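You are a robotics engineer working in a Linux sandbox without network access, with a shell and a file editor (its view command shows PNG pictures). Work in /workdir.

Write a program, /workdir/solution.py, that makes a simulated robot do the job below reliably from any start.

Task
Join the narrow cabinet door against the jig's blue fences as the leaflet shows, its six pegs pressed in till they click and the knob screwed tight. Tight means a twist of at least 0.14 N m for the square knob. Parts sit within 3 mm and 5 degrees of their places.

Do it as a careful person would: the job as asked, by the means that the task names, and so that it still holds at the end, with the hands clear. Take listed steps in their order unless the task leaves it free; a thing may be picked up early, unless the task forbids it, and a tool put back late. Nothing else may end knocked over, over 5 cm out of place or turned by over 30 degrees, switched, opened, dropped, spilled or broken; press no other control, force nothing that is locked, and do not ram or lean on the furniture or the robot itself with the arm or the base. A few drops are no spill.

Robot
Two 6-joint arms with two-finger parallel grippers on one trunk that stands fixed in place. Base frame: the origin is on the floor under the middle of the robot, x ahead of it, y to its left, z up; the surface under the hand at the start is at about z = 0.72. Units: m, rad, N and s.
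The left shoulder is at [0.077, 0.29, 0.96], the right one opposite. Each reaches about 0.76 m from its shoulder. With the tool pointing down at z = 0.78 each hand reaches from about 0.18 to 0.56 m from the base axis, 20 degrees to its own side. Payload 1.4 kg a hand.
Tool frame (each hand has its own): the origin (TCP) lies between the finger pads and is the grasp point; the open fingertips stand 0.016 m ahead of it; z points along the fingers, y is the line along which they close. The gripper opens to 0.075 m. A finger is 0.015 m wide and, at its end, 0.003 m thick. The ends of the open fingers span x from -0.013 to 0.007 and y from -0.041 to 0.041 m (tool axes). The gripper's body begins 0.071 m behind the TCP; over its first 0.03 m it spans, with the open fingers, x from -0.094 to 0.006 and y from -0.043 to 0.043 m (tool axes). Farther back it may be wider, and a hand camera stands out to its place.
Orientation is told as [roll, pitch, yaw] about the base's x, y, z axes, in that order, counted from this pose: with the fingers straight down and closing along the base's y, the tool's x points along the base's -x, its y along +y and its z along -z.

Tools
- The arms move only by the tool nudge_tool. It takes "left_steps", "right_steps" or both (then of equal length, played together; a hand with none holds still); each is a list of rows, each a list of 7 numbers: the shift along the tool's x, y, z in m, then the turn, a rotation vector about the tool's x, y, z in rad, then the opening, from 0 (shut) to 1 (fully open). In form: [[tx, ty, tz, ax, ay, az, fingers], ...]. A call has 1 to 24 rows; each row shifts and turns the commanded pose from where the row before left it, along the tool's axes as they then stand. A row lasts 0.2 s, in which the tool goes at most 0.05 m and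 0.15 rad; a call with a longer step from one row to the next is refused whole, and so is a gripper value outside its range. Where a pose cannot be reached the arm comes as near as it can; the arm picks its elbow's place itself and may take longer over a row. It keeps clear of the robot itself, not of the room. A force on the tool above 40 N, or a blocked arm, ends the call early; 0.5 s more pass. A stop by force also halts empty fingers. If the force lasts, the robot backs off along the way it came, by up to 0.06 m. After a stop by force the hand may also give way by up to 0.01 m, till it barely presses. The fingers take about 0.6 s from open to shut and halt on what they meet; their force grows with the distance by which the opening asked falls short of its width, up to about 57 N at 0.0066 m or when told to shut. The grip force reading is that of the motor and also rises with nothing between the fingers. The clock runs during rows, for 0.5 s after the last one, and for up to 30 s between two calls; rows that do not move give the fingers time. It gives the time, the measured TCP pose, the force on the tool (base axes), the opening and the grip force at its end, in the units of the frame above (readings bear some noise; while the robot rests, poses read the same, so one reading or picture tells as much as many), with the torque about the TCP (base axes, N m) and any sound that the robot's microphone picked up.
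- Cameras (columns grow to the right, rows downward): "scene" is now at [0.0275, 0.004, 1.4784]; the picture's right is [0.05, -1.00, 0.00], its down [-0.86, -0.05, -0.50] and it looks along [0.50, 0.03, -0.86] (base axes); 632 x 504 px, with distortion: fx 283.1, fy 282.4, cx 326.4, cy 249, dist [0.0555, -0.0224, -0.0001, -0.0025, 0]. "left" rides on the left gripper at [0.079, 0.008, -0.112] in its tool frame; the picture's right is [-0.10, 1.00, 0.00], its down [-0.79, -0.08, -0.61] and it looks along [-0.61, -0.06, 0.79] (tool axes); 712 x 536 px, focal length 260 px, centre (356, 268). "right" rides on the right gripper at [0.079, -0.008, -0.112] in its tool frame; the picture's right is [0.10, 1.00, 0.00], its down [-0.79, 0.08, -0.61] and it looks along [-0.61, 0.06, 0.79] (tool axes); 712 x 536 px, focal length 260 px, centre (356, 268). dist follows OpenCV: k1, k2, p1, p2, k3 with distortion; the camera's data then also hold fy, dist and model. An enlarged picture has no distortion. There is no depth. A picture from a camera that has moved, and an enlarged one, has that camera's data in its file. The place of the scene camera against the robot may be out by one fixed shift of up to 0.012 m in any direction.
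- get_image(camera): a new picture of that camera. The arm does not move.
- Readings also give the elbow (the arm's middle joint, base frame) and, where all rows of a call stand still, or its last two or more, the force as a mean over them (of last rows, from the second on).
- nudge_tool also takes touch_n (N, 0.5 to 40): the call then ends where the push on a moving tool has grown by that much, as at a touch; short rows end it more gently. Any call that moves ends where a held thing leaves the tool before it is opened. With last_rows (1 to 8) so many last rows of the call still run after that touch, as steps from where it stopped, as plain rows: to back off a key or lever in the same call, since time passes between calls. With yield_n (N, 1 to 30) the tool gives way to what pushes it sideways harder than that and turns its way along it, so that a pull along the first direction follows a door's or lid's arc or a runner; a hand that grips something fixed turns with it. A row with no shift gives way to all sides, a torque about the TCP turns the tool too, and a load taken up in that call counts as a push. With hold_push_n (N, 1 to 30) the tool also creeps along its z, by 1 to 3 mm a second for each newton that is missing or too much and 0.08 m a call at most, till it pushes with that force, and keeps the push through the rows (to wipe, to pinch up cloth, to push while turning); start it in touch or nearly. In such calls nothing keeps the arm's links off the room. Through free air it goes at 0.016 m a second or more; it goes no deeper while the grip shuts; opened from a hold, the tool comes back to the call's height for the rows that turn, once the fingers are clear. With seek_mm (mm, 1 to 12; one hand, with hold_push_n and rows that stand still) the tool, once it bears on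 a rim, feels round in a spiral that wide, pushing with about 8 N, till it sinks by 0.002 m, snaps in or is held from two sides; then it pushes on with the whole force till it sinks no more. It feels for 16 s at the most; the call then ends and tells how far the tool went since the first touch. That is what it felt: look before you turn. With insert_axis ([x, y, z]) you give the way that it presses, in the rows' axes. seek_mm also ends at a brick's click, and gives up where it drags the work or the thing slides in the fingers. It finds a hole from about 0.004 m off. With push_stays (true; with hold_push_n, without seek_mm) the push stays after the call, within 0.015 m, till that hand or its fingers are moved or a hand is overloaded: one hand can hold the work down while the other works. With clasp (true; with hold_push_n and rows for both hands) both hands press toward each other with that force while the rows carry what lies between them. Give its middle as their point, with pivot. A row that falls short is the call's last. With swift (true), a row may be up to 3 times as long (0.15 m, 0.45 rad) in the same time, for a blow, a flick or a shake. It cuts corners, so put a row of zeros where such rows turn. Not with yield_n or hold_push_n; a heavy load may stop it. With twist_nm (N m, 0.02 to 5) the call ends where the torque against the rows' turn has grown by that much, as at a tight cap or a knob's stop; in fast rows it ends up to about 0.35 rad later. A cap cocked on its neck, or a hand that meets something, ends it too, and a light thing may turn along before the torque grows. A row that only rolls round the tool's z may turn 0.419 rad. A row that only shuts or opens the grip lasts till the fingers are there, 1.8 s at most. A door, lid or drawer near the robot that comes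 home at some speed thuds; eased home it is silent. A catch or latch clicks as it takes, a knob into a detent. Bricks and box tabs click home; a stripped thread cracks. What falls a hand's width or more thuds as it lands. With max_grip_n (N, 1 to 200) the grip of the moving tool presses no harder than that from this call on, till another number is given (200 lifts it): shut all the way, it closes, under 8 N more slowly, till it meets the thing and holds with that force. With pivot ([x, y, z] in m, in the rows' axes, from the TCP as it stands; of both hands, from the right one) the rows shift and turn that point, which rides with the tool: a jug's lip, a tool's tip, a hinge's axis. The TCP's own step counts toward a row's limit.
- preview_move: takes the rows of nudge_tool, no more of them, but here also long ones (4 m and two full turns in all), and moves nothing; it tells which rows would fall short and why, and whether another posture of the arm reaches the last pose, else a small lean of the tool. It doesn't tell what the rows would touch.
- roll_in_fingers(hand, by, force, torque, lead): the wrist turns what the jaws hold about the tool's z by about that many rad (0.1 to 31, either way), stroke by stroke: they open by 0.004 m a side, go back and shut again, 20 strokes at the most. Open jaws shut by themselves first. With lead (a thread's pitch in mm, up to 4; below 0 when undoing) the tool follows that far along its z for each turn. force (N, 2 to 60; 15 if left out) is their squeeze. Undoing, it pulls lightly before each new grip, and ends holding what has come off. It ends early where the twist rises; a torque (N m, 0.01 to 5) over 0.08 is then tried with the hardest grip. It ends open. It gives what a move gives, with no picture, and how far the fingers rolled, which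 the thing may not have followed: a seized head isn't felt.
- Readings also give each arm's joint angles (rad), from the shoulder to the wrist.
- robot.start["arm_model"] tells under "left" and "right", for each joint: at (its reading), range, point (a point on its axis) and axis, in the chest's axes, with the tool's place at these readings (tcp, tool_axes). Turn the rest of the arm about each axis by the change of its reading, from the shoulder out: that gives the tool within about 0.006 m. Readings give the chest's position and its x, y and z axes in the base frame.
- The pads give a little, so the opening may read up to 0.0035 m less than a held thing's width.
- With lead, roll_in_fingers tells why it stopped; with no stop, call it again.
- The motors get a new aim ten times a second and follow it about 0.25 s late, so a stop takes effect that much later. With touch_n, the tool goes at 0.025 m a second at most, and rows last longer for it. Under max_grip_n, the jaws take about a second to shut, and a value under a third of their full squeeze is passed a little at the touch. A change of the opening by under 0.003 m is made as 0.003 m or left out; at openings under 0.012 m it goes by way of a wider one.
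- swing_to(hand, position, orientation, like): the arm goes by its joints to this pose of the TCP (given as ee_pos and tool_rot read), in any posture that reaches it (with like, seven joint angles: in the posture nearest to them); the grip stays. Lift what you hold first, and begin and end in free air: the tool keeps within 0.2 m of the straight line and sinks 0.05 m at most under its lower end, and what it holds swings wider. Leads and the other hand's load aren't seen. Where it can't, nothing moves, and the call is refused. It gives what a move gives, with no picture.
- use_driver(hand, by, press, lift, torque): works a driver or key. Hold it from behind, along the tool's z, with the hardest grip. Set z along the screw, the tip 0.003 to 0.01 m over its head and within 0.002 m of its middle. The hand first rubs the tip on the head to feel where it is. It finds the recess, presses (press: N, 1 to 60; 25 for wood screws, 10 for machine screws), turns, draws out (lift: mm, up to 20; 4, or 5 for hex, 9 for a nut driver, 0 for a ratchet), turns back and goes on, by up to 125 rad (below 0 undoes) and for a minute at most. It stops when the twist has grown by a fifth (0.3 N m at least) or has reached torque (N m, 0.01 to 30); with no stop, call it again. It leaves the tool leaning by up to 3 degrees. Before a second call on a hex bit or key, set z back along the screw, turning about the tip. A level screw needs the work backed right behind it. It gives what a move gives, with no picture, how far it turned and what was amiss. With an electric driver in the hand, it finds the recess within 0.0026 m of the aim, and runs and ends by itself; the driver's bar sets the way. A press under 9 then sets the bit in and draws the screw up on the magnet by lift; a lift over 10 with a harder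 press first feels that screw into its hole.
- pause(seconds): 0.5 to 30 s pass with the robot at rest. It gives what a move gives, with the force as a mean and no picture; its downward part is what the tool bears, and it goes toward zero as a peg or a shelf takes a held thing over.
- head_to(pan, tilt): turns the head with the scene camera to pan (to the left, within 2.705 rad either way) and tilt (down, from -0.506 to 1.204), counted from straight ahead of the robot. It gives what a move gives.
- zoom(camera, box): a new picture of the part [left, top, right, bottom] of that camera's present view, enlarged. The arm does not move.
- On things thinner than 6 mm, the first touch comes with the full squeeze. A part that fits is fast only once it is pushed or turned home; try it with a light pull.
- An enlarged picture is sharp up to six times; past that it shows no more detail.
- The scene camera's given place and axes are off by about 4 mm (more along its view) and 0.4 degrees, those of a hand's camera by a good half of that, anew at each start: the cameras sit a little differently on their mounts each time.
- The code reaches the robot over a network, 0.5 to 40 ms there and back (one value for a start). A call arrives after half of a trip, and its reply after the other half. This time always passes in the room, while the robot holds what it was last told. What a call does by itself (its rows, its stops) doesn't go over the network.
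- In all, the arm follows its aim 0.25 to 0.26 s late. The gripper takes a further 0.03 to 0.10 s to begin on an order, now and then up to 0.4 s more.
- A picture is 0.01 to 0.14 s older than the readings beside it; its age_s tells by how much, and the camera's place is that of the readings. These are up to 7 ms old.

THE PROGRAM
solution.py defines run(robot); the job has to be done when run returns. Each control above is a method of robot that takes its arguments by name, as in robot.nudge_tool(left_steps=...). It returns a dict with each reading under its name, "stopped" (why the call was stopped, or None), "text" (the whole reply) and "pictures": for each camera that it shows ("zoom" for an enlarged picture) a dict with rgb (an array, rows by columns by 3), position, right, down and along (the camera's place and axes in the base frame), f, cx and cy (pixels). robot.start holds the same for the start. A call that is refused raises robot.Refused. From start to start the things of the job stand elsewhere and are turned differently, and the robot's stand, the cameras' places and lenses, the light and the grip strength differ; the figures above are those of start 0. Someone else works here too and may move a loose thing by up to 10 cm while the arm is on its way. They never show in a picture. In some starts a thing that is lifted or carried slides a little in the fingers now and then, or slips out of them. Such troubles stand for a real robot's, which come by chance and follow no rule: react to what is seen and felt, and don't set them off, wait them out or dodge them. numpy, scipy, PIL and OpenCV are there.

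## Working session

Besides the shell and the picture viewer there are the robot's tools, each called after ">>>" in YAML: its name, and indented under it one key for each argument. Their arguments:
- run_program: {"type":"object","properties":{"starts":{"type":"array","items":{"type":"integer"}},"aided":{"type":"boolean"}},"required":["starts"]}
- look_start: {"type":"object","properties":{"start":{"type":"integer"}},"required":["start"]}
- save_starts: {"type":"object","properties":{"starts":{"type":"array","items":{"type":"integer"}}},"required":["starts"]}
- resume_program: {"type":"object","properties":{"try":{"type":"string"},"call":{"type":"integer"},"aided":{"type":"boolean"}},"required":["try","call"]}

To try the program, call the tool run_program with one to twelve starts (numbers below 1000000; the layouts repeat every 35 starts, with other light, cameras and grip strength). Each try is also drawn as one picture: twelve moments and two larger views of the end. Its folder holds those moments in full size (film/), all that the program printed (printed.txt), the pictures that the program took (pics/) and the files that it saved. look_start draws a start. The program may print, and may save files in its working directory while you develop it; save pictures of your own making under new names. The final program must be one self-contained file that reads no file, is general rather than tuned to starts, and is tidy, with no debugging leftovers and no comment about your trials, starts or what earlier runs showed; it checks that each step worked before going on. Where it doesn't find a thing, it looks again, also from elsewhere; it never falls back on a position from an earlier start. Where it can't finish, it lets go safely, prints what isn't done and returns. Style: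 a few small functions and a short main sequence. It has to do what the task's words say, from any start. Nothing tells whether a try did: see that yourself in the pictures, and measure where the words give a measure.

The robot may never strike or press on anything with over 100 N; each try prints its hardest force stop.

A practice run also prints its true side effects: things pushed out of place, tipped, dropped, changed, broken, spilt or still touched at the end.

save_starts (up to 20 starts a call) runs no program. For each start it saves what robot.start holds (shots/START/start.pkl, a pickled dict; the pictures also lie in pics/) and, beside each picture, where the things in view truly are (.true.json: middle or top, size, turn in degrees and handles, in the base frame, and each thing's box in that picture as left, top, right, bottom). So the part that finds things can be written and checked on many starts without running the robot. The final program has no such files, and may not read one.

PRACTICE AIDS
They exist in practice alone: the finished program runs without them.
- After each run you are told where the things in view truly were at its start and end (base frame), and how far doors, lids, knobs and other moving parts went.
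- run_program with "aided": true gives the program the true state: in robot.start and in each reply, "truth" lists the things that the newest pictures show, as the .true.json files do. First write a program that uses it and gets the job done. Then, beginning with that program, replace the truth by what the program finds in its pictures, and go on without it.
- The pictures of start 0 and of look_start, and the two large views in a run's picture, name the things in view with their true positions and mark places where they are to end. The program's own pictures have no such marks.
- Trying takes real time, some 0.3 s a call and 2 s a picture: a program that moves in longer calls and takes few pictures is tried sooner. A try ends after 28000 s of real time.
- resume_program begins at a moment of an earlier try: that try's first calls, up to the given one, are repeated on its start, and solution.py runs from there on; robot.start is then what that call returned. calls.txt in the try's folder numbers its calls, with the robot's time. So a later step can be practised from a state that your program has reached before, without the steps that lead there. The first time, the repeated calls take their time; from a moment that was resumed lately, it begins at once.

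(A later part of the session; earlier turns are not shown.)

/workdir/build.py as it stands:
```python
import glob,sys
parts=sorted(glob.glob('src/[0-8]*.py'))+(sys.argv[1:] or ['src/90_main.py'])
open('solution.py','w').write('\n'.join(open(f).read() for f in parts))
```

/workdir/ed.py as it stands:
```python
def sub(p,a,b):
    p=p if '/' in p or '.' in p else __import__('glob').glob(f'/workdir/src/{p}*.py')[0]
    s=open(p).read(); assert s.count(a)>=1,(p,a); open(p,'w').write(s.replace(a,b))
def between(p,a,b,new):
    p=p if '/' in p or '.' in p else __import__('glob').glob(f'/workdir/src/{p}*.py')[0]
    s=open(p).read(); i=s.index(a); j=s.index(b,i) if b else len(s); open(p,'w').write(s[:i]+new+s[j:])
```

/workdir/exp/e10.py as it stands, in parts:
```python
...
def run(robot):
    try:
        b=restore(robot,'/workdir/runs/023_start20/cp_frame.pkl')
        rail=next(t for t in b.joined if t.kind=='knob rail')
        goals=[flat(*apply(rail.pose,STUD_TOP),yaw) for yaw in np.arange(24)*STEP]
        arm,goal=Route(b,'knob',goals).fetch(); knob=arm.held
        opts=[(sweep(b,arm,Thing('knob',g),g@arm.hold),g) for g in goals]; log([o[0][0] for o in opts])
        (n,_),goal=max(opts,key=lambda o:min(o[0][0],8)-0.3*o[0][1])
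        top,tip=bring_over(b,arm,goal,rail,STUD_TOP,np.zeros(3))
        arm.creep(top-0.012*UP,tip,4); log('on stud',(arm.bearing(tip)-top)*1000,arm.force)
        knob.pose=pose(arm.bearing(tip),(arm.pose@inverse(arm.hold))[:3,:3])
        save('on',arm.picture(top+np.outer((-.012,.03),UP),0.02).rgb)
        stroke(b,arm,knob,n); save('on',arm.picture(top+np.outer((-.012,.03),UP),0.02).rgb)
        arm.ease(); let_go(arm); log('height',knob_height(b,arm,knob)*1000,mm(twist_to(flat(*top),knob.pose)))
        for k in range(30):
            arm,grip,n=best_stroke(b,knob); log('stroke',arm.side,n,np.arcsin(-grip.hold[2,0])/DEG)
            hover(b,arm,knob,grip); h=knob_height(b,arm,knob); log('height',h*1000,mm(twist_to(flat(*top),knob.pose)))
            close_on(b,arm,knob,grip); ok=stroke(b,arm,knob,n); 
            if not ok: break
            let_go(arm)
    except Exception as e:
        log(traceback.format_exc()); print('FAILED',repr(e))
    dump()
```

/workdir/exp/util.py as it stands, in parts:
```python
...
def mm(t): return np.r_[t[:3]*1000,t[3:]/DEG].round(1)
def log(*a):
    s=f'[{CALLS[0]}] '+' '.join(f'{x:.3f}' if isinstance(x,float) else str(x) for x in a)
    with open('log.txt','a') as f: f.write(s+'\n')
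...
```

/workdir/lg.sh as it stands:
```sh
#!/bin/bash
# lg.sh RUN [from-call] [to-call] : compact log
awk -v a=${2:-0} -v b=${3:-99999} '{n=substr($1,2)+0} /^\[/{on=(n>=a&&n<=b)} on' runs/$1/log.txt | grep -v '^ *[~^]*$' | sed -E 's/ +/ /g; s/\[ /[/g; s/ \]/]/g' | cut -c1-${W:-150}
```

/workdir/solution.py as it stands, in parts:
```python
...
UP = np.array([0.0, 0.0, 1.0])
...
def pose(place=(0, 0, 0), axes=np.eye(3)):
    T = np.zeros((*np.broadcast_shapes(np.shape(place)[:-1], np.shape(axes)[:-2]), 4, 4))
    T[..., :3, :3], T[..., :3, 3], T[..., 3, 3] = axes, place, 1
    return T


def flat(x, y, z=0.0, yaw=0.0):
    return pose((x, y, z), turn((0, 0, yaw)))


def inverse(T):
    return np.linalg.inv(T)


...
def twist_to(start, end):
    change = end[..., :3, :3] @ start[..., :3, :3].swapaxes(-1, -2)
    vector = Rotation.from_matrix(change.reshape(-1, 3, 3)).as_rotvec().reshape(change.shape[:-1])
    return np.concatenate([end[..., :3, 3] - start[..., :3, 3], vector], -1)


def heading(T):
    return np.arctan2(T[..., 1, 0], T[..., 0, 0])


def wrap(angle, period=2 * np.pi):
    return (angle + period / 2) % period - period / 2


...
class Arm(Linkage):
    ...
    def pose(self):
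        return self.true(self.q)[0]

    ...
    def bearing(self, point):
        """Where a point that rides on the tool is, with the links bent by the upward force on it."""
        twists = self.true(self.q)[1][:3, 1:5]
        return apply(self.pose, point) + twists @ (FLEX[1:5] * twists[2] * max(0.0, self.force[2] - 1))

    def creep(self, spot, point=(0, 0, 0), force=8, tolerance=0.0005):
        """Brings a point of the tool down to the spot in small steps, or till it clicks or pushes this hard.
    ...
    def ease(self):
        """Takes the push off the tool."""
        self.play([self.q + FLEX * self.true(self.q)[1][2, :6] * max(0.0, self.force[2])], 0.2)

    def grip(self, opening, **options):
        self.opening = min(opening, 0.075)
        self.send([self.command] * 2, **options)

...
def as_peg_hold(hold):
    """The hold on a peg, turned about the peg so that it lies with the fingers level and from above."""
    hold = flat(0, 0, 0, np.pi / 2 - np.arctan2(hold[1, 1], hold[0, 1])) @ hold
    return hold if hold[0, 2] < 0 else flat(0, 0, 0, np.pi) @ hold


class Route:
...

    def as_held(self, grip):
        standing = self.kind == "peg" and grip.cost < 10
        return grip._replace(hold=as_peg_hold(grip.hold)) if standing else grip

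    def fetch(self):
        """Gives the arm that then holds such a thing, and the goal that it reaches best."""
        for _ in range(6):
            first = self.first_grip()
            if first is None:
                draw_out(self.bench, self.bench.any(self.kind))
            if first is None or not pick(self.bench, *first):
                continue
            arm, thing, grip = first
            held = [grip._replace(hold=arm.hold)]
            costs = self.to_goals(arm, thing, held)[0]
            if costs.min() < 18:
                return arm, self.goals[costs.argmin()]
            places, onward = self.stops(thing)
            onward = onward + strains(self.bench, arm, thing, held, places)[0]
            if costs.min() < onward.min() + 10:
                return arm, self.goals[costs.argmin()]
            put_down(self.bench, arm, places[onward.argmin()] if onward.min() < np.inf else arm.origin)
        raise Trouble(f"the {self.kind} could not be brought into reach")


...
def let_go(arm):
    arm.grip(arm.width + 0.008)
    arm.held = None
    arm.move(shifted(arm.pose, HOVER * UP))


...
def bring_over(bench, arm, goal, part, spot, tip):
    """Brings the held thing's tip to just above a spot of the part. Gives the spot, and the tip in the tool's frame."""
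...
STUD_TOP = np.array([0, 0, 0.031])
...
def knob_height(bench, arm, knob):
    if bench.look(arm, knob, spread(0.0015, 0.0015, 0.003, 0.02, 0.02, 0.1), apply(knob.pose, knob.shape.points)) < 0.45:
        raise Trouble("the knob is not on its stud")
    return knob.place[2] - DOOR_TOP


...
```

View /tmp/m.png

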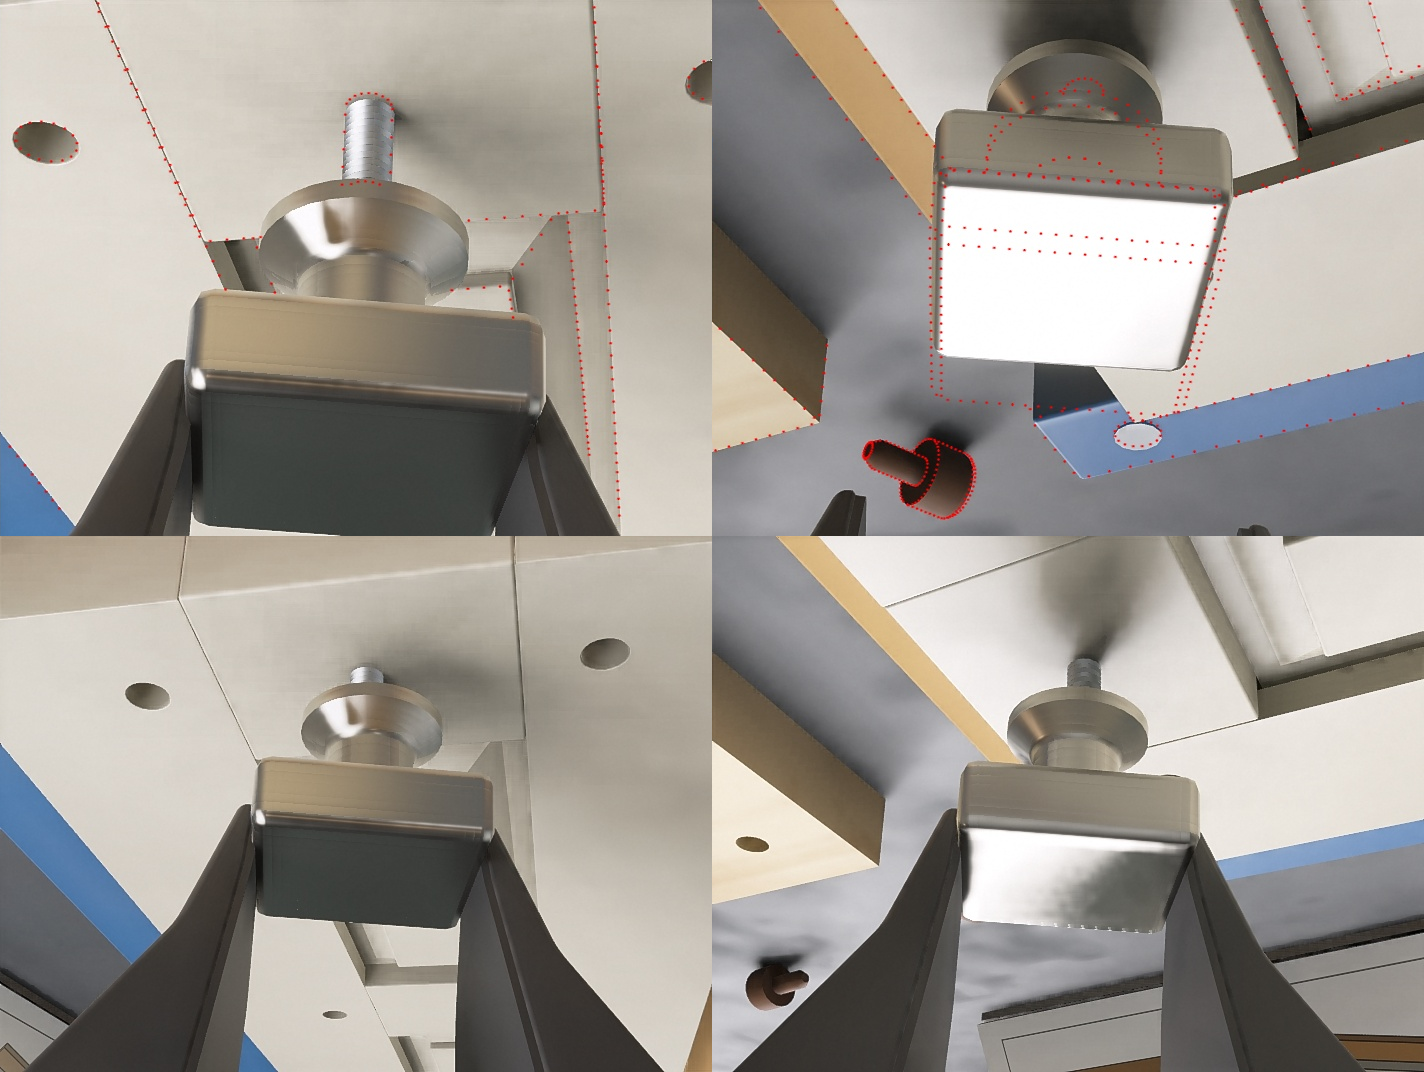

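```bash
cd /workdir; python - <<'EOF'
exec(open('ed.py').read())
between('60','    def as_held(self','    def fetch(self','''    def as_held(self, grip):
        """The grip as it is once the fingers have shut and turned the thing square to them."""
        if self.kind != "peg":
            return grip._replace(hold=flat(0, 0, 0, -wrap(heading(grip.hold), np.pi / 2)) @ grip.hold, cost=0)
        return grip._replace(hold=as_peg_hold(grip.hold)) if grip.cost < 10 else grip

''')
sub('60','held = [grip._replace(hold=arm.hold)]','held = [self.as_held(grip)._replace(hold=arm.hold)]')
between('exp/e10.py','        opts=','        for k in range(30)','''        top,tip=bring_over(b,arm,goal,rail,STUD_TOP,np.zeros(3))
        arm.creep(top-0.012*UP,tip,4); log('on stud',(arm.bearing(tip)-top)*1000,arm.force)
        knob.pose=flat(*top-0.0075*UP,heading(arm.pose@inverse(arm.hold)))
        arm.ease(); let_go(arm); log('height',knob_height(b,arm,knob)*1000,mm(twist_to(flat(*top),knob.pose)))
''')
EOF
python build.py exp/util.py exp/e10.py; python -c "import ast;ast.parse(open('solution.py').read())"
```

```text
(no output)
```

>>> resume_program:
  try: "023_start20"
  call: 445

```text
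start 20: the program ran to its end; ended at 1301 s after 438 calls; force stops 0; side effects: cd knob is still touched; picture: runs/035_start20/film.png
truly, at the start (base frame, m): door stile middle [0.412, 0.113, 0.729], turned -91.0 degrees; door stile middle [0.339, 0.1, 0.729], turned 94.0 degrees; door rail middle [0.525, 0.454, 0.729], turned -93.0 degrees; door rail middle [0.659, 0.377, 0.729], turned 144.0 degrees; knob rail middle [0.407, 0.398, 0.735], turned -125.0 degrees; raised panel middle [0.566, -0.322, 0.729], turned 42.0 degrees; raised panel middle [0.428, -0.269, 0.729], turned -43.0 degrees; walnut peg middle [0.452, -0.114, 0.727], turned -171.0 degrees; walnut peg middle [0.513, -0.181, 0.727], turned 109.0 degrees; walnut peg middle [0.55, -0.226, 0.737], turned -90.0 degrees; walnut peg middle [0.655, -0.116, 0.727], turned -154.0 degrees; walnut peg middle [0.6, -0.18, 0.737], turned -90.0 degrees; walnut peg middle [0.692, -0.203, 0.727], turned 99.0 degrees; square knob middle [0.646, 0.479, 0.732], turned -8.0 degrees; peg holder middle [0.575, -0.18, 0.729], turned -90.0 degrees
truly, at the end (base frame, m): door stile middle [0.599, 0.104, 0.741], turned -92.0 degrees; door stile middle [0.506, 0.109, 0.742], turned 86.0 degrees; door rail middle [0.554, 0.106, 0.741], turned -93.0 degrees; door rail middle [0.559, 0.251, 0.741], turned 87.0 degrees; knob rail middle [0.54, -0.038, 0.748], turned -94.0 degrees; raised panel middle [0.553, 0.034, 0.741], turned 88.0 degrees; raised panel middle [0.558, 0.179, 0.741], turned -92.0 degrees; walnut peg middle [0.452, -0.114, 0.727], turned -171.0 degrees; walnut peg middle [0.513, -0.181, 0.727], turned 109.0 degrees; walnut peg middle [0.55, -0.226, 0.737], turned -90.0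 degrees; walnut peg middle [0.655, -0.116, 0.727], turned -154.0 degrees; walnut peg middle [0.6, -0.18, 0.737], turned -90.0 degrees; walnut peg middle [0.692, -0.203, 0.727], turned 99.0 degrees; square knob middle [0.54, -0.038, 0.764], turned -112.0 degrees; peg holder middle [0.575, -0.18, 0.729], turned -90.0 degrees; leaflet middle [0.825, 0.054, 0.853], turned -83.0 degrees
truly, parts that move: right hall chest top drawer slides from 0 (shut) to 250 (open) mm: 0 at the start, 0 to 0 on the way, 0 at the end
```

```bash
cd /workdir; W=160 ./lg.sh 035_start20 | grep -v " press \| look " | head -130; grep -c press runs/035_start20/log.txt
```

```text
[445] plan knob left 18.389 18.307
[454] grasp left knob [0.65 0.48 0.72] tilt 50 miss [-0.8 -0.2 -1.1 0. 0.7 0.] [-3.1 -1.5 1.6]
[457] o2 hold knob 0.92 w29.5 [-4.6 0.1 0.3 0. 0.1 -0.1]
[461] o4 hold knob 0.83 w29.5 [-0.6 -0.1 1. 0. -0.7 0.1]
[481] on stud [2.45 -1.74 -5.51] [-6.1 3. 4.9]
[486] height 4.358 [0.5 -0.6 -7.6 -0.1 -0.5 -119.5]
[486] stroke right 7 50.247
[491] height 4.088 [-0. 1.4 -7.9 0.1 0.5 -119.4]
[497] grasp right knob [0.56 -0.03 0.76] tilt 51 miss [-0.5 -0.1 0.7 0. 0.4 -0.1] [-1.9 -0.3 1.5]
[499] turn 59 off [-0.7 -0.3 -0.4 -0.4 -0. -0.5] [-1.2 -1.5 -0.1] [0.01, -0.03, 0.06] w 0.029 None
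[500] turn 104 off [-0.4 -0.8 -0.4 -0.1 0.2 -0.2] [-2.6 -3.1 -1.1] [0.0, -0.01, 0.03] w 0.029 None
[502] stroke right 5 29.701
[505] height 3.485 [0.4 1.3 -8.5 0.3 -0.4 135.9]
[513] grasp right knob [0.56 -0.03 0.75] tilt 30 miss [0.9 0.4 -0.1 0.2 0.2 0.1] [-2.4 -0.3 1.]
[516] turn 74 off [-0.4 -0.8 0.2 -0.1 0.2 -0.1] [-2.4 -3.2 -0.1] [0.01, 0.01, 0.03] w 0.029 None
[518] stroke right 7 49.659
[521] height 3.513 [0. 1.7 -8.5 0.4 -0.2 61.9]
[528] grasp right knob [0.56 -0.03 0.76] tilt 50 miss [-0. -0.2 -1. -0.2 0.3 0.2] [-1. -0.1 0.6]
[530] turn 59 off [-0.4 -0.1 0.1 -0.3 -0.1 -0.4] [-1.6 -2.3 1.2] [-0.06, -0.03, 0.04] w 0.029 None
[531] turn 104 off [-0.4 -0.7 0.1 -0.3 0.2 -0.4] [-2.5 -3.2 0.5] [0.02, 0.02, 0.03] w 0.029 None
[533] stroke right 6 44.740
[536] height 3.172 [0.3 1.5 -8.8 -0. 0.1 -42.]
[541] grasp right knob [0.56 -0.03 0.75] tilt 45 miss [-0.5 -0.4 -0.7 -0.3 0.5 0.] [-2.1 -0.9 0.7]
[543] turn 45 off [-0.8 -0.3 0.2 -0.1 0.2 -0.1] [-1. -0.1 -0.2] [-0.03, 0.03, 0.06] w 0.029 None
[544] turn 89 off [-0.5 -0.4 0.7 -0.1 0.4 -0.3] [-2.5 -2.7 -0.1] [-0.05, 0.01, 0.02] w 0.029 None
[546] stroke right 6 44.942
[549] height 3.036 [0.4 1.5 -9. 0. 0.6 -132.1]
[560] grasp right knob [0.56 -0.03 0.75] tilt 45 miss [0.2 0.3 0.2 -0.1 0.4 0.] [-0.4 -1.4 0.2]
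[562] turn 44 off [0.1 -0.7 0.2 -0.5 0.2 -0.4] [-2.7 -2.4 1.9] [-0.05, -0.09, 0.03] w 0.029 None
[563] turn 89 off [-0.2 -0.8 0.6 -0.2 0.4 -0.4] [-2. -3.1 0.3] [0.0, -0.03, 0.06] w 0.029 None
[565] stroke right 6 44.556
[568] height 2.807 [0.2 1.1 -9.2 0.2 0.2 138.4]
[577] grasp right knob [0.56 -0.03 0.75] tilt 44 miss [-0.2 0.2 -0.5 -0.3 0.5 0.] [-1.9 -1.1 1.3]
[579] turn 45 off [-1.1 -0.4 0.4 -0.3 0.3 -0.2] [-2.3 -1.2 0.9] [-0.02, -0.08, 0.04] w 0.029 None
[580] turn 89 off [-0.5 -0.5 0.8 -0.2 0.3 -0.3] [-2.8 -2.5 -0.7] [-0.02, -0.03, 0.06] w 0.029 None
[582] stroke right 6 44.866
[585] height 2.639 [0.4 1.3 -9.4 0.4 -0. 49.1]
[593] grasp right knob [0.56 -0.03 0.75] tilt 45 miss [-0.2 -0. -0.7 -0.4 0.3 -0.2] [-1.5 -0.2 0.3]
[595] turn 45 off [-0.4 -0.4 0.7 0.1 0.1 0.1] [-0.6 -1.3 0.6] [-0.03, -0.07, 0.05] w 0.029 None
[596] turn 89 off [-0.4 -0.6 0.7 -0.2 0.4 -0.4] [-1.9 -2.1 -0.8] [-0.01, -0.05, 0.04] w 0.029 None
[598] stroke right 6 39.655
[601] height 2.329 [0.3 1. -9.7 -0.1 0.1 -40.8]
[610] grasp right knob [0.56 -0.03 0.75] tilt 40 miss [-0.6 -0.3 -1.1 -0.1 0.8 -0.1] [-3.1 0. 1.3]
[612] turn 44 off [-1.7 -0.9 0.4 -0.1 0.6 -0.1] [-1.6 -1.1 -0.9] [0.0, -0.05, 0.02] w 0.029 None
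[613] turn 89 off [-1.2 -1. 0.6 0.3 0.4 -0.] [-2.8 -2.3 -0.4] [0.05, -0.04, 0.03] w 0.029 None
[615] stroke right 6 39.926
[618] height 2.061 [0.3 1.1 -9.9 -0.5 0.4 -130.2]
[627] grasp right knob [0.56 -0.03 0.75] tilt 40 miss [0.7 -0.3 0.4 -0.1 0.2 0.1] [-1.6 -0.5 1.4]
[629] turn 44 off [-1.7 -0.7 0.3 -0.1 0.3 -0.1] [-1.9 -2. -0.4] [0.0, -0.04, 0.02] w 0.029 None
[630] turn 90 off [-0.9 -0.7 0.3 0.2 0.3 -0.] [-3.6 -3.1 -1.2] [-0.02, -0.01, 0.02] w 0.029 None
[632] stroke right 6 39.513
[635] height 1.983 [0.1 1.2 -10. 0.2 -0.2 140.7]
[642] grasp right knob [0.56 -0.03 0.75] tilt 40 miss [-0.6 -0.3 -0.3 -0.6 0.3 0.1] [-2.1 -1.4 1.7]
[644] turn 44 off [-0.9 -0.2 0.8 -0.2 0.5 -0.1] [-2. -1.5 -0.9] [0.01, -0.06, 0.03] w 0.029 None
[645] turn 90 off [-0.6 -1. 0.5 -0.1 0.3 -0.2] [0.2 0.2 2.2] [-0.02, -0.02, 0.04] w 0.029 None
[647] stroke right 6 39.788
[650] height 1.798 [-0.4 0.9 -10.2 0.2 0.3 51.2]
[659] grasp right knob [0.56 -0.03 0.75] tilt 40 miss [0.7 0.6 -0. -0.1 0.5 -0.1] [-1.1 -0.1 1.]
[661] turn 44 off [-0.8 0.2 0. -0.4 0.2 -0.3] [-2.1 -1.3 -0.3] [-0.01, -0.02, 0.07] w 0.029 None
[662] turn 89 off [-1.1 0. 0.5 -0.1 0.5 -0.3] [-0.6 -1.4 -2.7] [0.02, -0.03, 0.02] w 0.029 None
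[664] stroke right 6 39.649
[667] height 1.578 [0.1 1. -10.4 -0.1 0.3 -38.3]
[673] grasp right knob [0.56 -0.03 0.75] tilt 39 miss [-0.5 -0.1 -0.7 -0.1 0.6 0.] [-2.8 -1.7 0.5]
[675] turn 44 off [-1.6 0.4 0.4 -0.3 0.3 -0.2] [-1.7 -1.3 0.5] [0.01, -0.05, 0.09] w 0.029 None
[676] turn 90 off [-0.8 -0.4 0.7 -0.1 0. -0.1] [-2.2 -2.2 -0.9] [-0.02, -0.03, 0.04] w 0.029 None
[678] stroke right 6 39.716
[681] height 1.411 [-0.1 1.2 -10.6 -0.3 0.2 -128.]
[690] grasp right knob [0.56 -0.03 0.75] tilt 40 miss [-0.2 -0.3 -0.9 -0.3 0.4 0.2] [-2.8 -1.4 0.2]
[692] turn 45 off [-1.6 0.2 0.3 -0.2 0. -0.2] [-0.9 -0.5 0.2] [-0.02, -0.08, 0.03] w 0.029 None
[693] turn 89 off [-1.4 -0.3 0.7 -0.3 0.4 -0.4] [-3.3 -2.8 -0.8] [-0.01, -0.07, 0.03] w 0.029 None
[695] stroke right 6 39.736
[698] height 1.271 [-1. 0.7 -10.7 0.3 0.2 142.6]
[706] grasp right knob [0.56 -0.03 0.75] tilt 40 miss [0.4 0.1 1.1 -0.2 0.3 0.1] [-2.6 -1.5 0.2]
[708] turn 45 off [-1.9 0.8 0.4 -0.1 0.4 -0.] [-3.1 -1.6 0.1] [-0.02, -0.02, 0.06] w 0.029 None
[709] turn 90 off [-0.8 0.5 0.7 0.1 0.3 -0.1] [0.3 -1.5 -1.3] [0.0, 0.02, 0.03] w 0.029 None
[711] stroke right 6 39.838
[714] height 1.105 [-0.7 1.1 -10.9 0.8 -1.2 53.1]
[724] grasp right knob [0.56 -0.03 0.75] tilt 41 miss [1. 0.2 -0.5 0.1 0.3 -0.2] [-0.8 0.5 -0.2]
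[726] turn 44 off [-1.7 0.1 0.1 -0.4 0.4 -0.3] [-2.4 -1.4 -0.1] [-0.04, -0.07, 0.05] w 0.029 None
[727] turn 89 off [-1.3 -0.3 0.4 -0.2 0.4 -0.3] [-2.2 -3.1 -0.2] [0.0, -0.04, 0.05] w 0.029 None
[729] stroke right 6 39.838
[732] height 0.859 [-1.5 1. -11.1 -0.2 0.1 -36.6]
[739] grasp right knob [0.56 -0.03 0.75] tilt 40 miss [0.1 -0.4 -0.8 0. 0.7 -0.3] [-2.8 -1.1 0.]
[741] turn 45 off [-1.3 0.3 -0.1 -0.2 0.3 -0.2] [-2.4 -2.7 0.6] [0.0, -0.04, 0.06] w 0.029 None
[742] turn 89 off [-2. 0. 0.8 -0.3 0.4 -0.4] [-1.6 -2.7 -0.8] [0.01, -0.02, 0.03] w 0.029 None
[744] stroke right 6 39.949
[747] height 0.926 [-3. 0.8 -11.1 -0.4 0.4 -125.7]
[760] grasp right knob [0.56 -0.03 0.75] tilt 40 miss [1.1 0.5 -0.2 -0.1 0.3 0.1] [1.6 -0.1 0.3]
[762] turn 44 off [-2.3 0.7 -0.1 -0.3 0.4 -0.2] [-1.2 -0.7 -0.5] [-0.03, -0.06, 0.03] w 0.029 None
[763] turn 89 off [-2.1 0.2 0.5 0.1 0.7 -0.3] [-2.1 -3.1 0.2] [0.0, -0.05, 0.07] w 0.029 None
[765] stroke right 6 29.536
[768] height 1.359 [-4.3 0.4 -10.6 0.9 -0.6 146.9]
[780] grasp right knob [0.56 -0.03 0.75] tilt 30 miss [-0. -0.1 -0.8 0.1 0.5 0.1] [1.7 1.4 -0.5]
[782] turn 45 off [-1.7 0.5 1.3 -0.3 0.4 -0.1] [-1.6 -1.8 -0.4] [0.02, -0.04, 0.08] w 0.029 None
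[783] turn 90 off [-1.6 0.5 1. -0. 0.2 -0.1] [-3.6 -2.5 0.1] [-0.05, -0.03, 0.05] w 0.029 None
[785] stroke right 6 29.203
[788] height 1.575 [-4.1 -0. -10.4 -0.1 -0.1 56.7]
[794] grasp right knob [0.56 -0.03 0.75] tilt 29 miss [0.7 0.1 0.2 -0.2 0.2 -0.1] [-3.3 -1.4 0.9]
[796] turn 45 off [-2.7 0.6 0.4 -0. 0.5 0.] [-2.1 -1.9 -2.] [0.03, -0.05, 0.06] w 0.029 None
[797] turn 89 off [-2.8 0.3 0.7 0. 0.8 -0.2] [-3.6 -3.2 -2.7] [0.01, -0.02, 0.05] w 0.029 None
[799] stroke right 6 30.102
[802] height -0.163 [-5. 0.7 -12.2 -0.4 0.2 -32.7]
[809] grasp right knob [0.56 -0.03 0.75] tilt 30 miss [-0.4 -0.1 -0.3 -0.1 0.2 0.1] [-0.8 -0.8 1.]
[811] turn 45 off [-3.1 -0.2 0.3 -0.2 0.5 -0.] [-1.6 -1.8 -2.2] [-0.04, -0.07, 0.05] w 0.029 None
[812] turn 89 off [-4. -1.4 1.1 -0.1 0.6 -0.2] [-2.1 -3.1 -3.1] [-0.02, 0.0, 0.03] w 0.029 None
[814] stroke right 6 29.880
[817] height -0.291 [-8.4 0.1 -12.3 1.3 1.2 -123.2]
[824] grasp right knob [0.55 -0.03 0.75] tilt 31 miss [-0. -0.3 -0.9 -0. 0.5 -0.] [-2.3 -1.3 -0.4]
[826] turn 45 off [-4.8 -0.6 0.4 -0.4 0.8 -0.2] [0.5 2.1 0.8] [0.0, -0.03, 0.02] w 0.029 None
[827] turn 89 off [-3.8 -0.5 1.4 -0.3 0.8 -0.4] [-3.1 -3.2 -2.7] [-0.05, 0.01, 0.03] w 0.029 None
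[829] stroke right 6 29.611
[832] height -0.324 [-11.2 -0.2 -12.3 -0.8 -0.6 148.6]
[846] grasp right knob [0.55 -0.03 0.75] tilt 30 miss [0.9 0.6 -0.7 -0.2 0.1 -0.] [-1.5 -0.7 -1.5]
[848] turn 45 off [-5.5 -1.1 0.5 -0.4 0.8 -0.1] [-0.2 0.2 -2.2] [-0.04, -0.02, 0.06] w 0.029 None
[849] turn 89 off [-4.4 -0.9 -0.2 -0.5 1. -0.5] [-2.1 -1.8 -2.2] [-0.02, -0.02, 0.08] w 0.029 None
[851] stroke right 7 50.469
[854] height 0.065 [-14.2 -0.5 -11.9 0.6 0.2 58.9]
[861] grasp right knob [0.55 -0.03 0.75] tilt 51 miss [-0.9 -0.2 -0.5 -0.1 0.6 0.1] [-1.3 0. 1.3]
[863] turn 59 off [-3.9 -0.2 0.9 -0.4 0.4 -0.5] [-1.4 -1.6 -1.2] [-0.01, -0.04, 0.05] w 0.029 None
[864] turn 104 off [-3.1 -0. 1.3 -0.1 0.7 -0.7] [-1.8 -3.3 -1.8] [-0.04, -0.03, 0.01] w 0.029 None
[866] stroke right 6 49.403
[869] height 0.419 [-16.5 -1. -11.6 0.2 0.8 -45.6]
[879] grasp right knob [0.55 -0.03 0.75] tilt 49 miss [0.8 0.5 0.5 -0.3 0.2 -0.1] [-0.1 0.1 0.6]
[881] turn 44 off [-3.3 0.2 0.5 -0.3 0.3 -0.3] [-1.1 -1.8 -1.3] [-0.04, -0.02, 0.05] w 0.029 None
[882] > stopped in row 9 (right hand): the torque grew by the amount asked; the commanded pose is now the measured one
[883] turn 66 off [-2.9 -0.5 1. -0.9 0.7 -1.2] [0.6 0.8 0.6] [0.05, -0.07, -0.04] w 0.029 stopped in row 9 (right hand): the torque grew by the amount asked; th
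205
```

```bash
cd /workdir; wc -l src/*; cat src/00_head.py src/10_shapes.py
```

```text
   84 src/00_head.py
  115 src/10_shapes.py
  184 src/20_fit.py
  226 src/30_find.py
  271 src/40_arm.py
  225 src/50_bench.py
  314 src/60_carry.py
  129 src/70_frame.py
   76 src/80_pegs.py
   30 src/85_knob.py
   23 src/89_work.py
 1677 total
"""Join the narrow cabinet door on its jig: frame, six pegs, knob.

The head camera finds the things; the hand cameras, matched against edge models of the things, tell where the
soft arms truly are.  Lengths are in m and angles in rad, except in the shapes, which are given in mm.
"""
import functools
import itertools
from collections import Counter, namedtuple

import cv2
import numpy as np
from scipy.spatial import ConvexHull
from scipy.spatial.transform import Rotation

TABLE = 0.72
BOARD = TABLE + 0.012
DOOR_TOP = BOARD + 0.019
UP = np.array([0.0, 0.0, 1.0])
FINGERS_DOWN = np.diag([-1.0, 1.0, -1.0])
RANDOM = np.random.default_rng(0)
DEG = np.pi / 180


class Trouble(Exception):
    """A step did not work out."""


# ---------------------------------------------------------------- poses

def turn(vector):
    """The matrix of a rotation vector; like the other functions here, it takes one or many."""
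    vector = np.asarray(vector, float)
    return Rotation.from_rotvec(vector.reshape(-1, 3)).as_matrix().reshape(*vector.shape, 3)


def pose(place=(0, 0, 0), axes=np.eye(3)):
    T = np.zeros((*np.broadcast_shapes(np.shape(place)[:-1], np.shape(axes)[:-2]), 4, 4))
    T[..., :3, :3], T[..., :3, 3], T[..., 3, 3] = axes, place, 1
    return T


def flat(x, y, z=0.0, yaw=0.0):
    return pose((x, y, z), turn((0, 0, yaw)))


def inverse(T):
    return np.linalg.inv(T)


def apply(T, points):
    origin = T[:3, 3] if T.ndim == 2 else T[..., None, :3, 3]
    return np.asarray(points, float) @ T[..., :3, :3].swapaxes(-1, -2) + origin


def shifted(T, by):
    return pose(T[..., :3, 3] + by, T[..., :3, :3])


def twisted(T, twist):
    """T shifted by twist[:3] and turned about its own origin by twist[3:], both in the outer axes."""
    return pose(T[..., :3, 3] + twist[..., :3], turn(twist[..., 3:]) @ T[..., :3, :3])


def twist_to(start, end):
    change = end[..., :3, :3] @ start[..., :3, :3].swapaxes(-1, -2)
    vector = Rotation.from_matrix(change.reshape(-1, 3, 3)).as_rotvec().reshape(change.shape[:-1])
    return np.concatenate([end[..., :3, 3] - start[..., :3, 3], vector], -1)


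def heading(T):
    return np.arctan2(T[..., 1, 0], T[..., 0, 0])


def wrap(angle, period=2 * np.pi):
    return (angle + period / 2) % period - period / 2


def norm(v):
    return np.linalg.norm(v, axis=-1)


def tool_axes(yaw, tilt, lean=0.0):
    """Fingers down, then pointed ahead by tilt (the camera sinks), leant sideways and turned to yaw."""
    return turn((0, 0, yaw)) @ turn((lean, 0, 0)) @ turn((0, -tilt, 0)) @ FINGERS_DOWN

# ---------------------------------------------------------------- shapes

def box(x0, x1, y0, y1, z0, z1):
    return np.array(list(itertools.product((x0, x1), (y0, y1), (z0, z1))), float)


def slab(half_x, half_y, z0, z1):
    return box(-half_x, half_x, -half_y, half_y, z0, z1)


def ring(radius, z, x=0.0, y=0.0, corners=16):
    a = np.linspace(0, 2 * np.pi, corners + 1)
    return np.c_[x + radius * np.cos(a), y + radius * np.sin(a), np.full(len(a), z)]


def lathe(*profile):
    return np.vstack([ring(radius, z, corners=20)[1:] for radius, z in profile])


class Shape:
    """Convex solids and lines drawn on them, with points along every edge that a picture may show."""

    def __init__(self, solids, lines=(), holes=(), step=2.0, floor=-np.inf):
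        self.planes, self.holes, edges = [], np.reshape(holes, (-1, 3)) / 1000, []
        for corners in solids:
            hull = ConvexHull(corners)
            self.planes.append(np.unique(hull.equations.round(5), axis=0) * (1, 1, 1, 0.001))
            faces = hull.equations[:, :3]
            for i, k in itertools.product(range(len(faces)), range(3)):
                j = hull.neighbors[i, k]
                if j > i and faces[i] @ faces[j] < 0.9995:
                    edges.append((*corners[np.delete(hull.simplices[i], k)], faces[i], faces[j]))
        for line in [*lines, *(ring(3.3, z, x, y) for x, y, z in holes)]:
            edges += [(a, b, UP, -UP) for a, b in zip(line, line[1:])]
        samples = []
        for a, b, one, other in edges:
            count = max(1, round(norm(b - a) / step))
            samples += [((a + (b - a) * (k + 0.5) / count) / 1000, (b - a) / norm(b - a), one, other) for k in range(count)]
        samples = np.array(samples)
        self.skin = samples[np.unique((samples[:, 0] * 500 / step).round(), axis=0, return_index=True)[1], 0]
        self.points, self.tangents, self.one, self.other = samples[samples[:, 0, 2] > floor].transpose(1, 0, 2)
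        self.gaps = step / 1000 / (np.arange(len(self.points)) * 0.618034 % 1 + 0.001)
        self.creases = (self.one * self.other).sum(1) < 0.85
        self.solids = [corners / 1000 for corners in solids]
        self.radius = norm(self.points).max()
        corners = np.vstack([self.points, *self.solids])
        self.bounds = corners.min(0), corners.max(0)

    def outline(self, eye):
        """Which points lie on a crease or on the silhouette, seen from the eye."""
        rays = eye - self.points
        one, other = (rays * self.one).sum(1) > 0, (rays * self.other).sum(1) > 0
        return (one != other) | (self.creases & one)

    def hides(self, points, eye):
        hidden = np.zeros(len(points), bool)
        for planes in self.planes:
            near = points @ planes[:, :3].T + planes[:, 3] + 2e-4
            rise = planes[:, :3] @ eye + planes[:, 3] + 2e-4 - near
            t = -near / np.where(np.abs(rise) < 1e-12, 1e-12, rise)
            hidden |= np.where(rise < 0, t, 0).max(1).clip(0) < np.where(rise >= 0, t, 1).min(1).clip(max=1)
        return hidden

    def distance(self, points):
        """A lower bound on how far the points are from the shape; below zero inside."""
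        return np.min([(points @ planes[:, :3].T + planes[:, 3]).max(-1) for planes in self.planes], 0)


RAIL_SOLIDS = [slab(23, 20, 0, 19), np.vstack([slab(41.5, 14, 6.2, 12.8), slab(45.2, 10.4, 7.6, 11.4)])]
RAIL_HOLES = [ring(3.3, 12.8, x) for x in (-35, 35)]
LEANING = pose(axes=turn((0, 27 * DEG, 0)))
LEAFLET_LINES = [apply(LEANING, [(0, y, 10), (0, y, 271)]) for y in range(-200, 201, 100)] + [
    apply(LEANING, [(0, -200, z), (0, 200, z)]) for z in (10, 97, 184)]
SHAPES = {
    "leaflet": Shape([apply(LEANING, box(0, 1, -211, 211, 0, 297))], LEAFLET_LINES, step=8),
    "jig": Shape([box(-165, 20, -350, 24, 0, 12), box(0, 20, -350, 24, 12, 24.3), box(-165, 0, 0, 24, 12, 24.3)],
                 [ring(4, 24.3, x, y) for x, y in ((11, 13), (11, -165), (11, -335), (-144.5, 13))], step=4),
    "stile": Shape([slab(21, 165, 0, 19)], holes=[(-9, y, 19) for y in (-145, 0, 145)], step=3, floor=0),
    "rail": Shape(RAIL_SOLIDS, RAIL_HOLES, floor=0),
    "knob rail": Shape(RAIL_SOLIDS + [lathe((2.4, 19), (2.4, 29.8), (1.4, 31.2))], RAIL_HOLES, floor=0),
    "panel": Shape([slab(22.5, 52, 0, 9), np.vstack([slab(27, 52, 6.3, 12.7), slab(29, 50, 7.8, 11.3)]),
                    np.vstack([slab(19, 47.6, 12.7, 12.7), slab(11.6, 39.7, 18.7, 19)])], floor=0),
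    "knob": Shape([np.vstack([slab(14.9, 13.7, 16.8, 23.9), slab(13.7, 14.9, 16.8, 23.9), slab(13.7, 13.7, 15.6, 25.1)]),
                   lathe((10.1, 0), (10.1, 2.1), (5.7, 5.3)), lathe((5.7, 5.3), (5.7, 15.6))], step=1.5),
    "holder": Shape([slab(45, 66, 0, 18)], holes=[(x, y, 18) for x in (-25, 25) for y in (-46, 0, 46)], step=3, floor=0),
    "peg": Shape([lathe((7, -5), (7, 3.3), (6.2, 4.4), (3, 5)), lathe((1.7, -17), (3, -14.6), (3, -5))], step=1),
}


class Thing:
    def __init__(self, kind, T, shape=None):
        self.kind, self.pose, self.shape = kind, T, shape or SHAPES[kind]
        self.match = 0.0

    @property
    def place(self):
        return self.pose[:3, 3]


FINGER = Shape([np.vstack([box(-6, 6.5, -0.5, 3.8, 16.5, 16.5), box(-24, 7, -0.5, 7, -6, -6)]),
                np.vstack([box(-24, 7, -0.5, 7, -6, -6), box(-75, 8, -0.5, 30, -62, -62)])])
TIP_OUTLINE = np.array([(6.1, 43.3, -6), (5.5, 40.7, 14.6), (5.5, 39.6, 16), (5.5, 37.5, 14.9), (-5.2, 37.5, 14.5),
                        (-23.2, 37.5, -6)])
OPEN_TIPS = Shape([], [TIP_OUTLINE, TIP_OUTLINE * (1, -1, 1)], step=0.6)
TRUNK = Thing("trunk", np.eye(4), Shape([box(-100, 152, -500, 500, 900, 930)], step=100))
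PALM = Shape([box(-96, 9, -62, 62, -200, -56)])


def gripper_things(tool, width):
    """The fingers and the palm, as things that hide others."""
    mirror = np.diag([1.0, -1, 1, 1])
    return [Thing("palm", tool, PALM)] + [Thing("finger", tool @ side @ pose((0, width / 2, 0)), FINGER)
                                          for side in (np.eye(4), mirror)]
```

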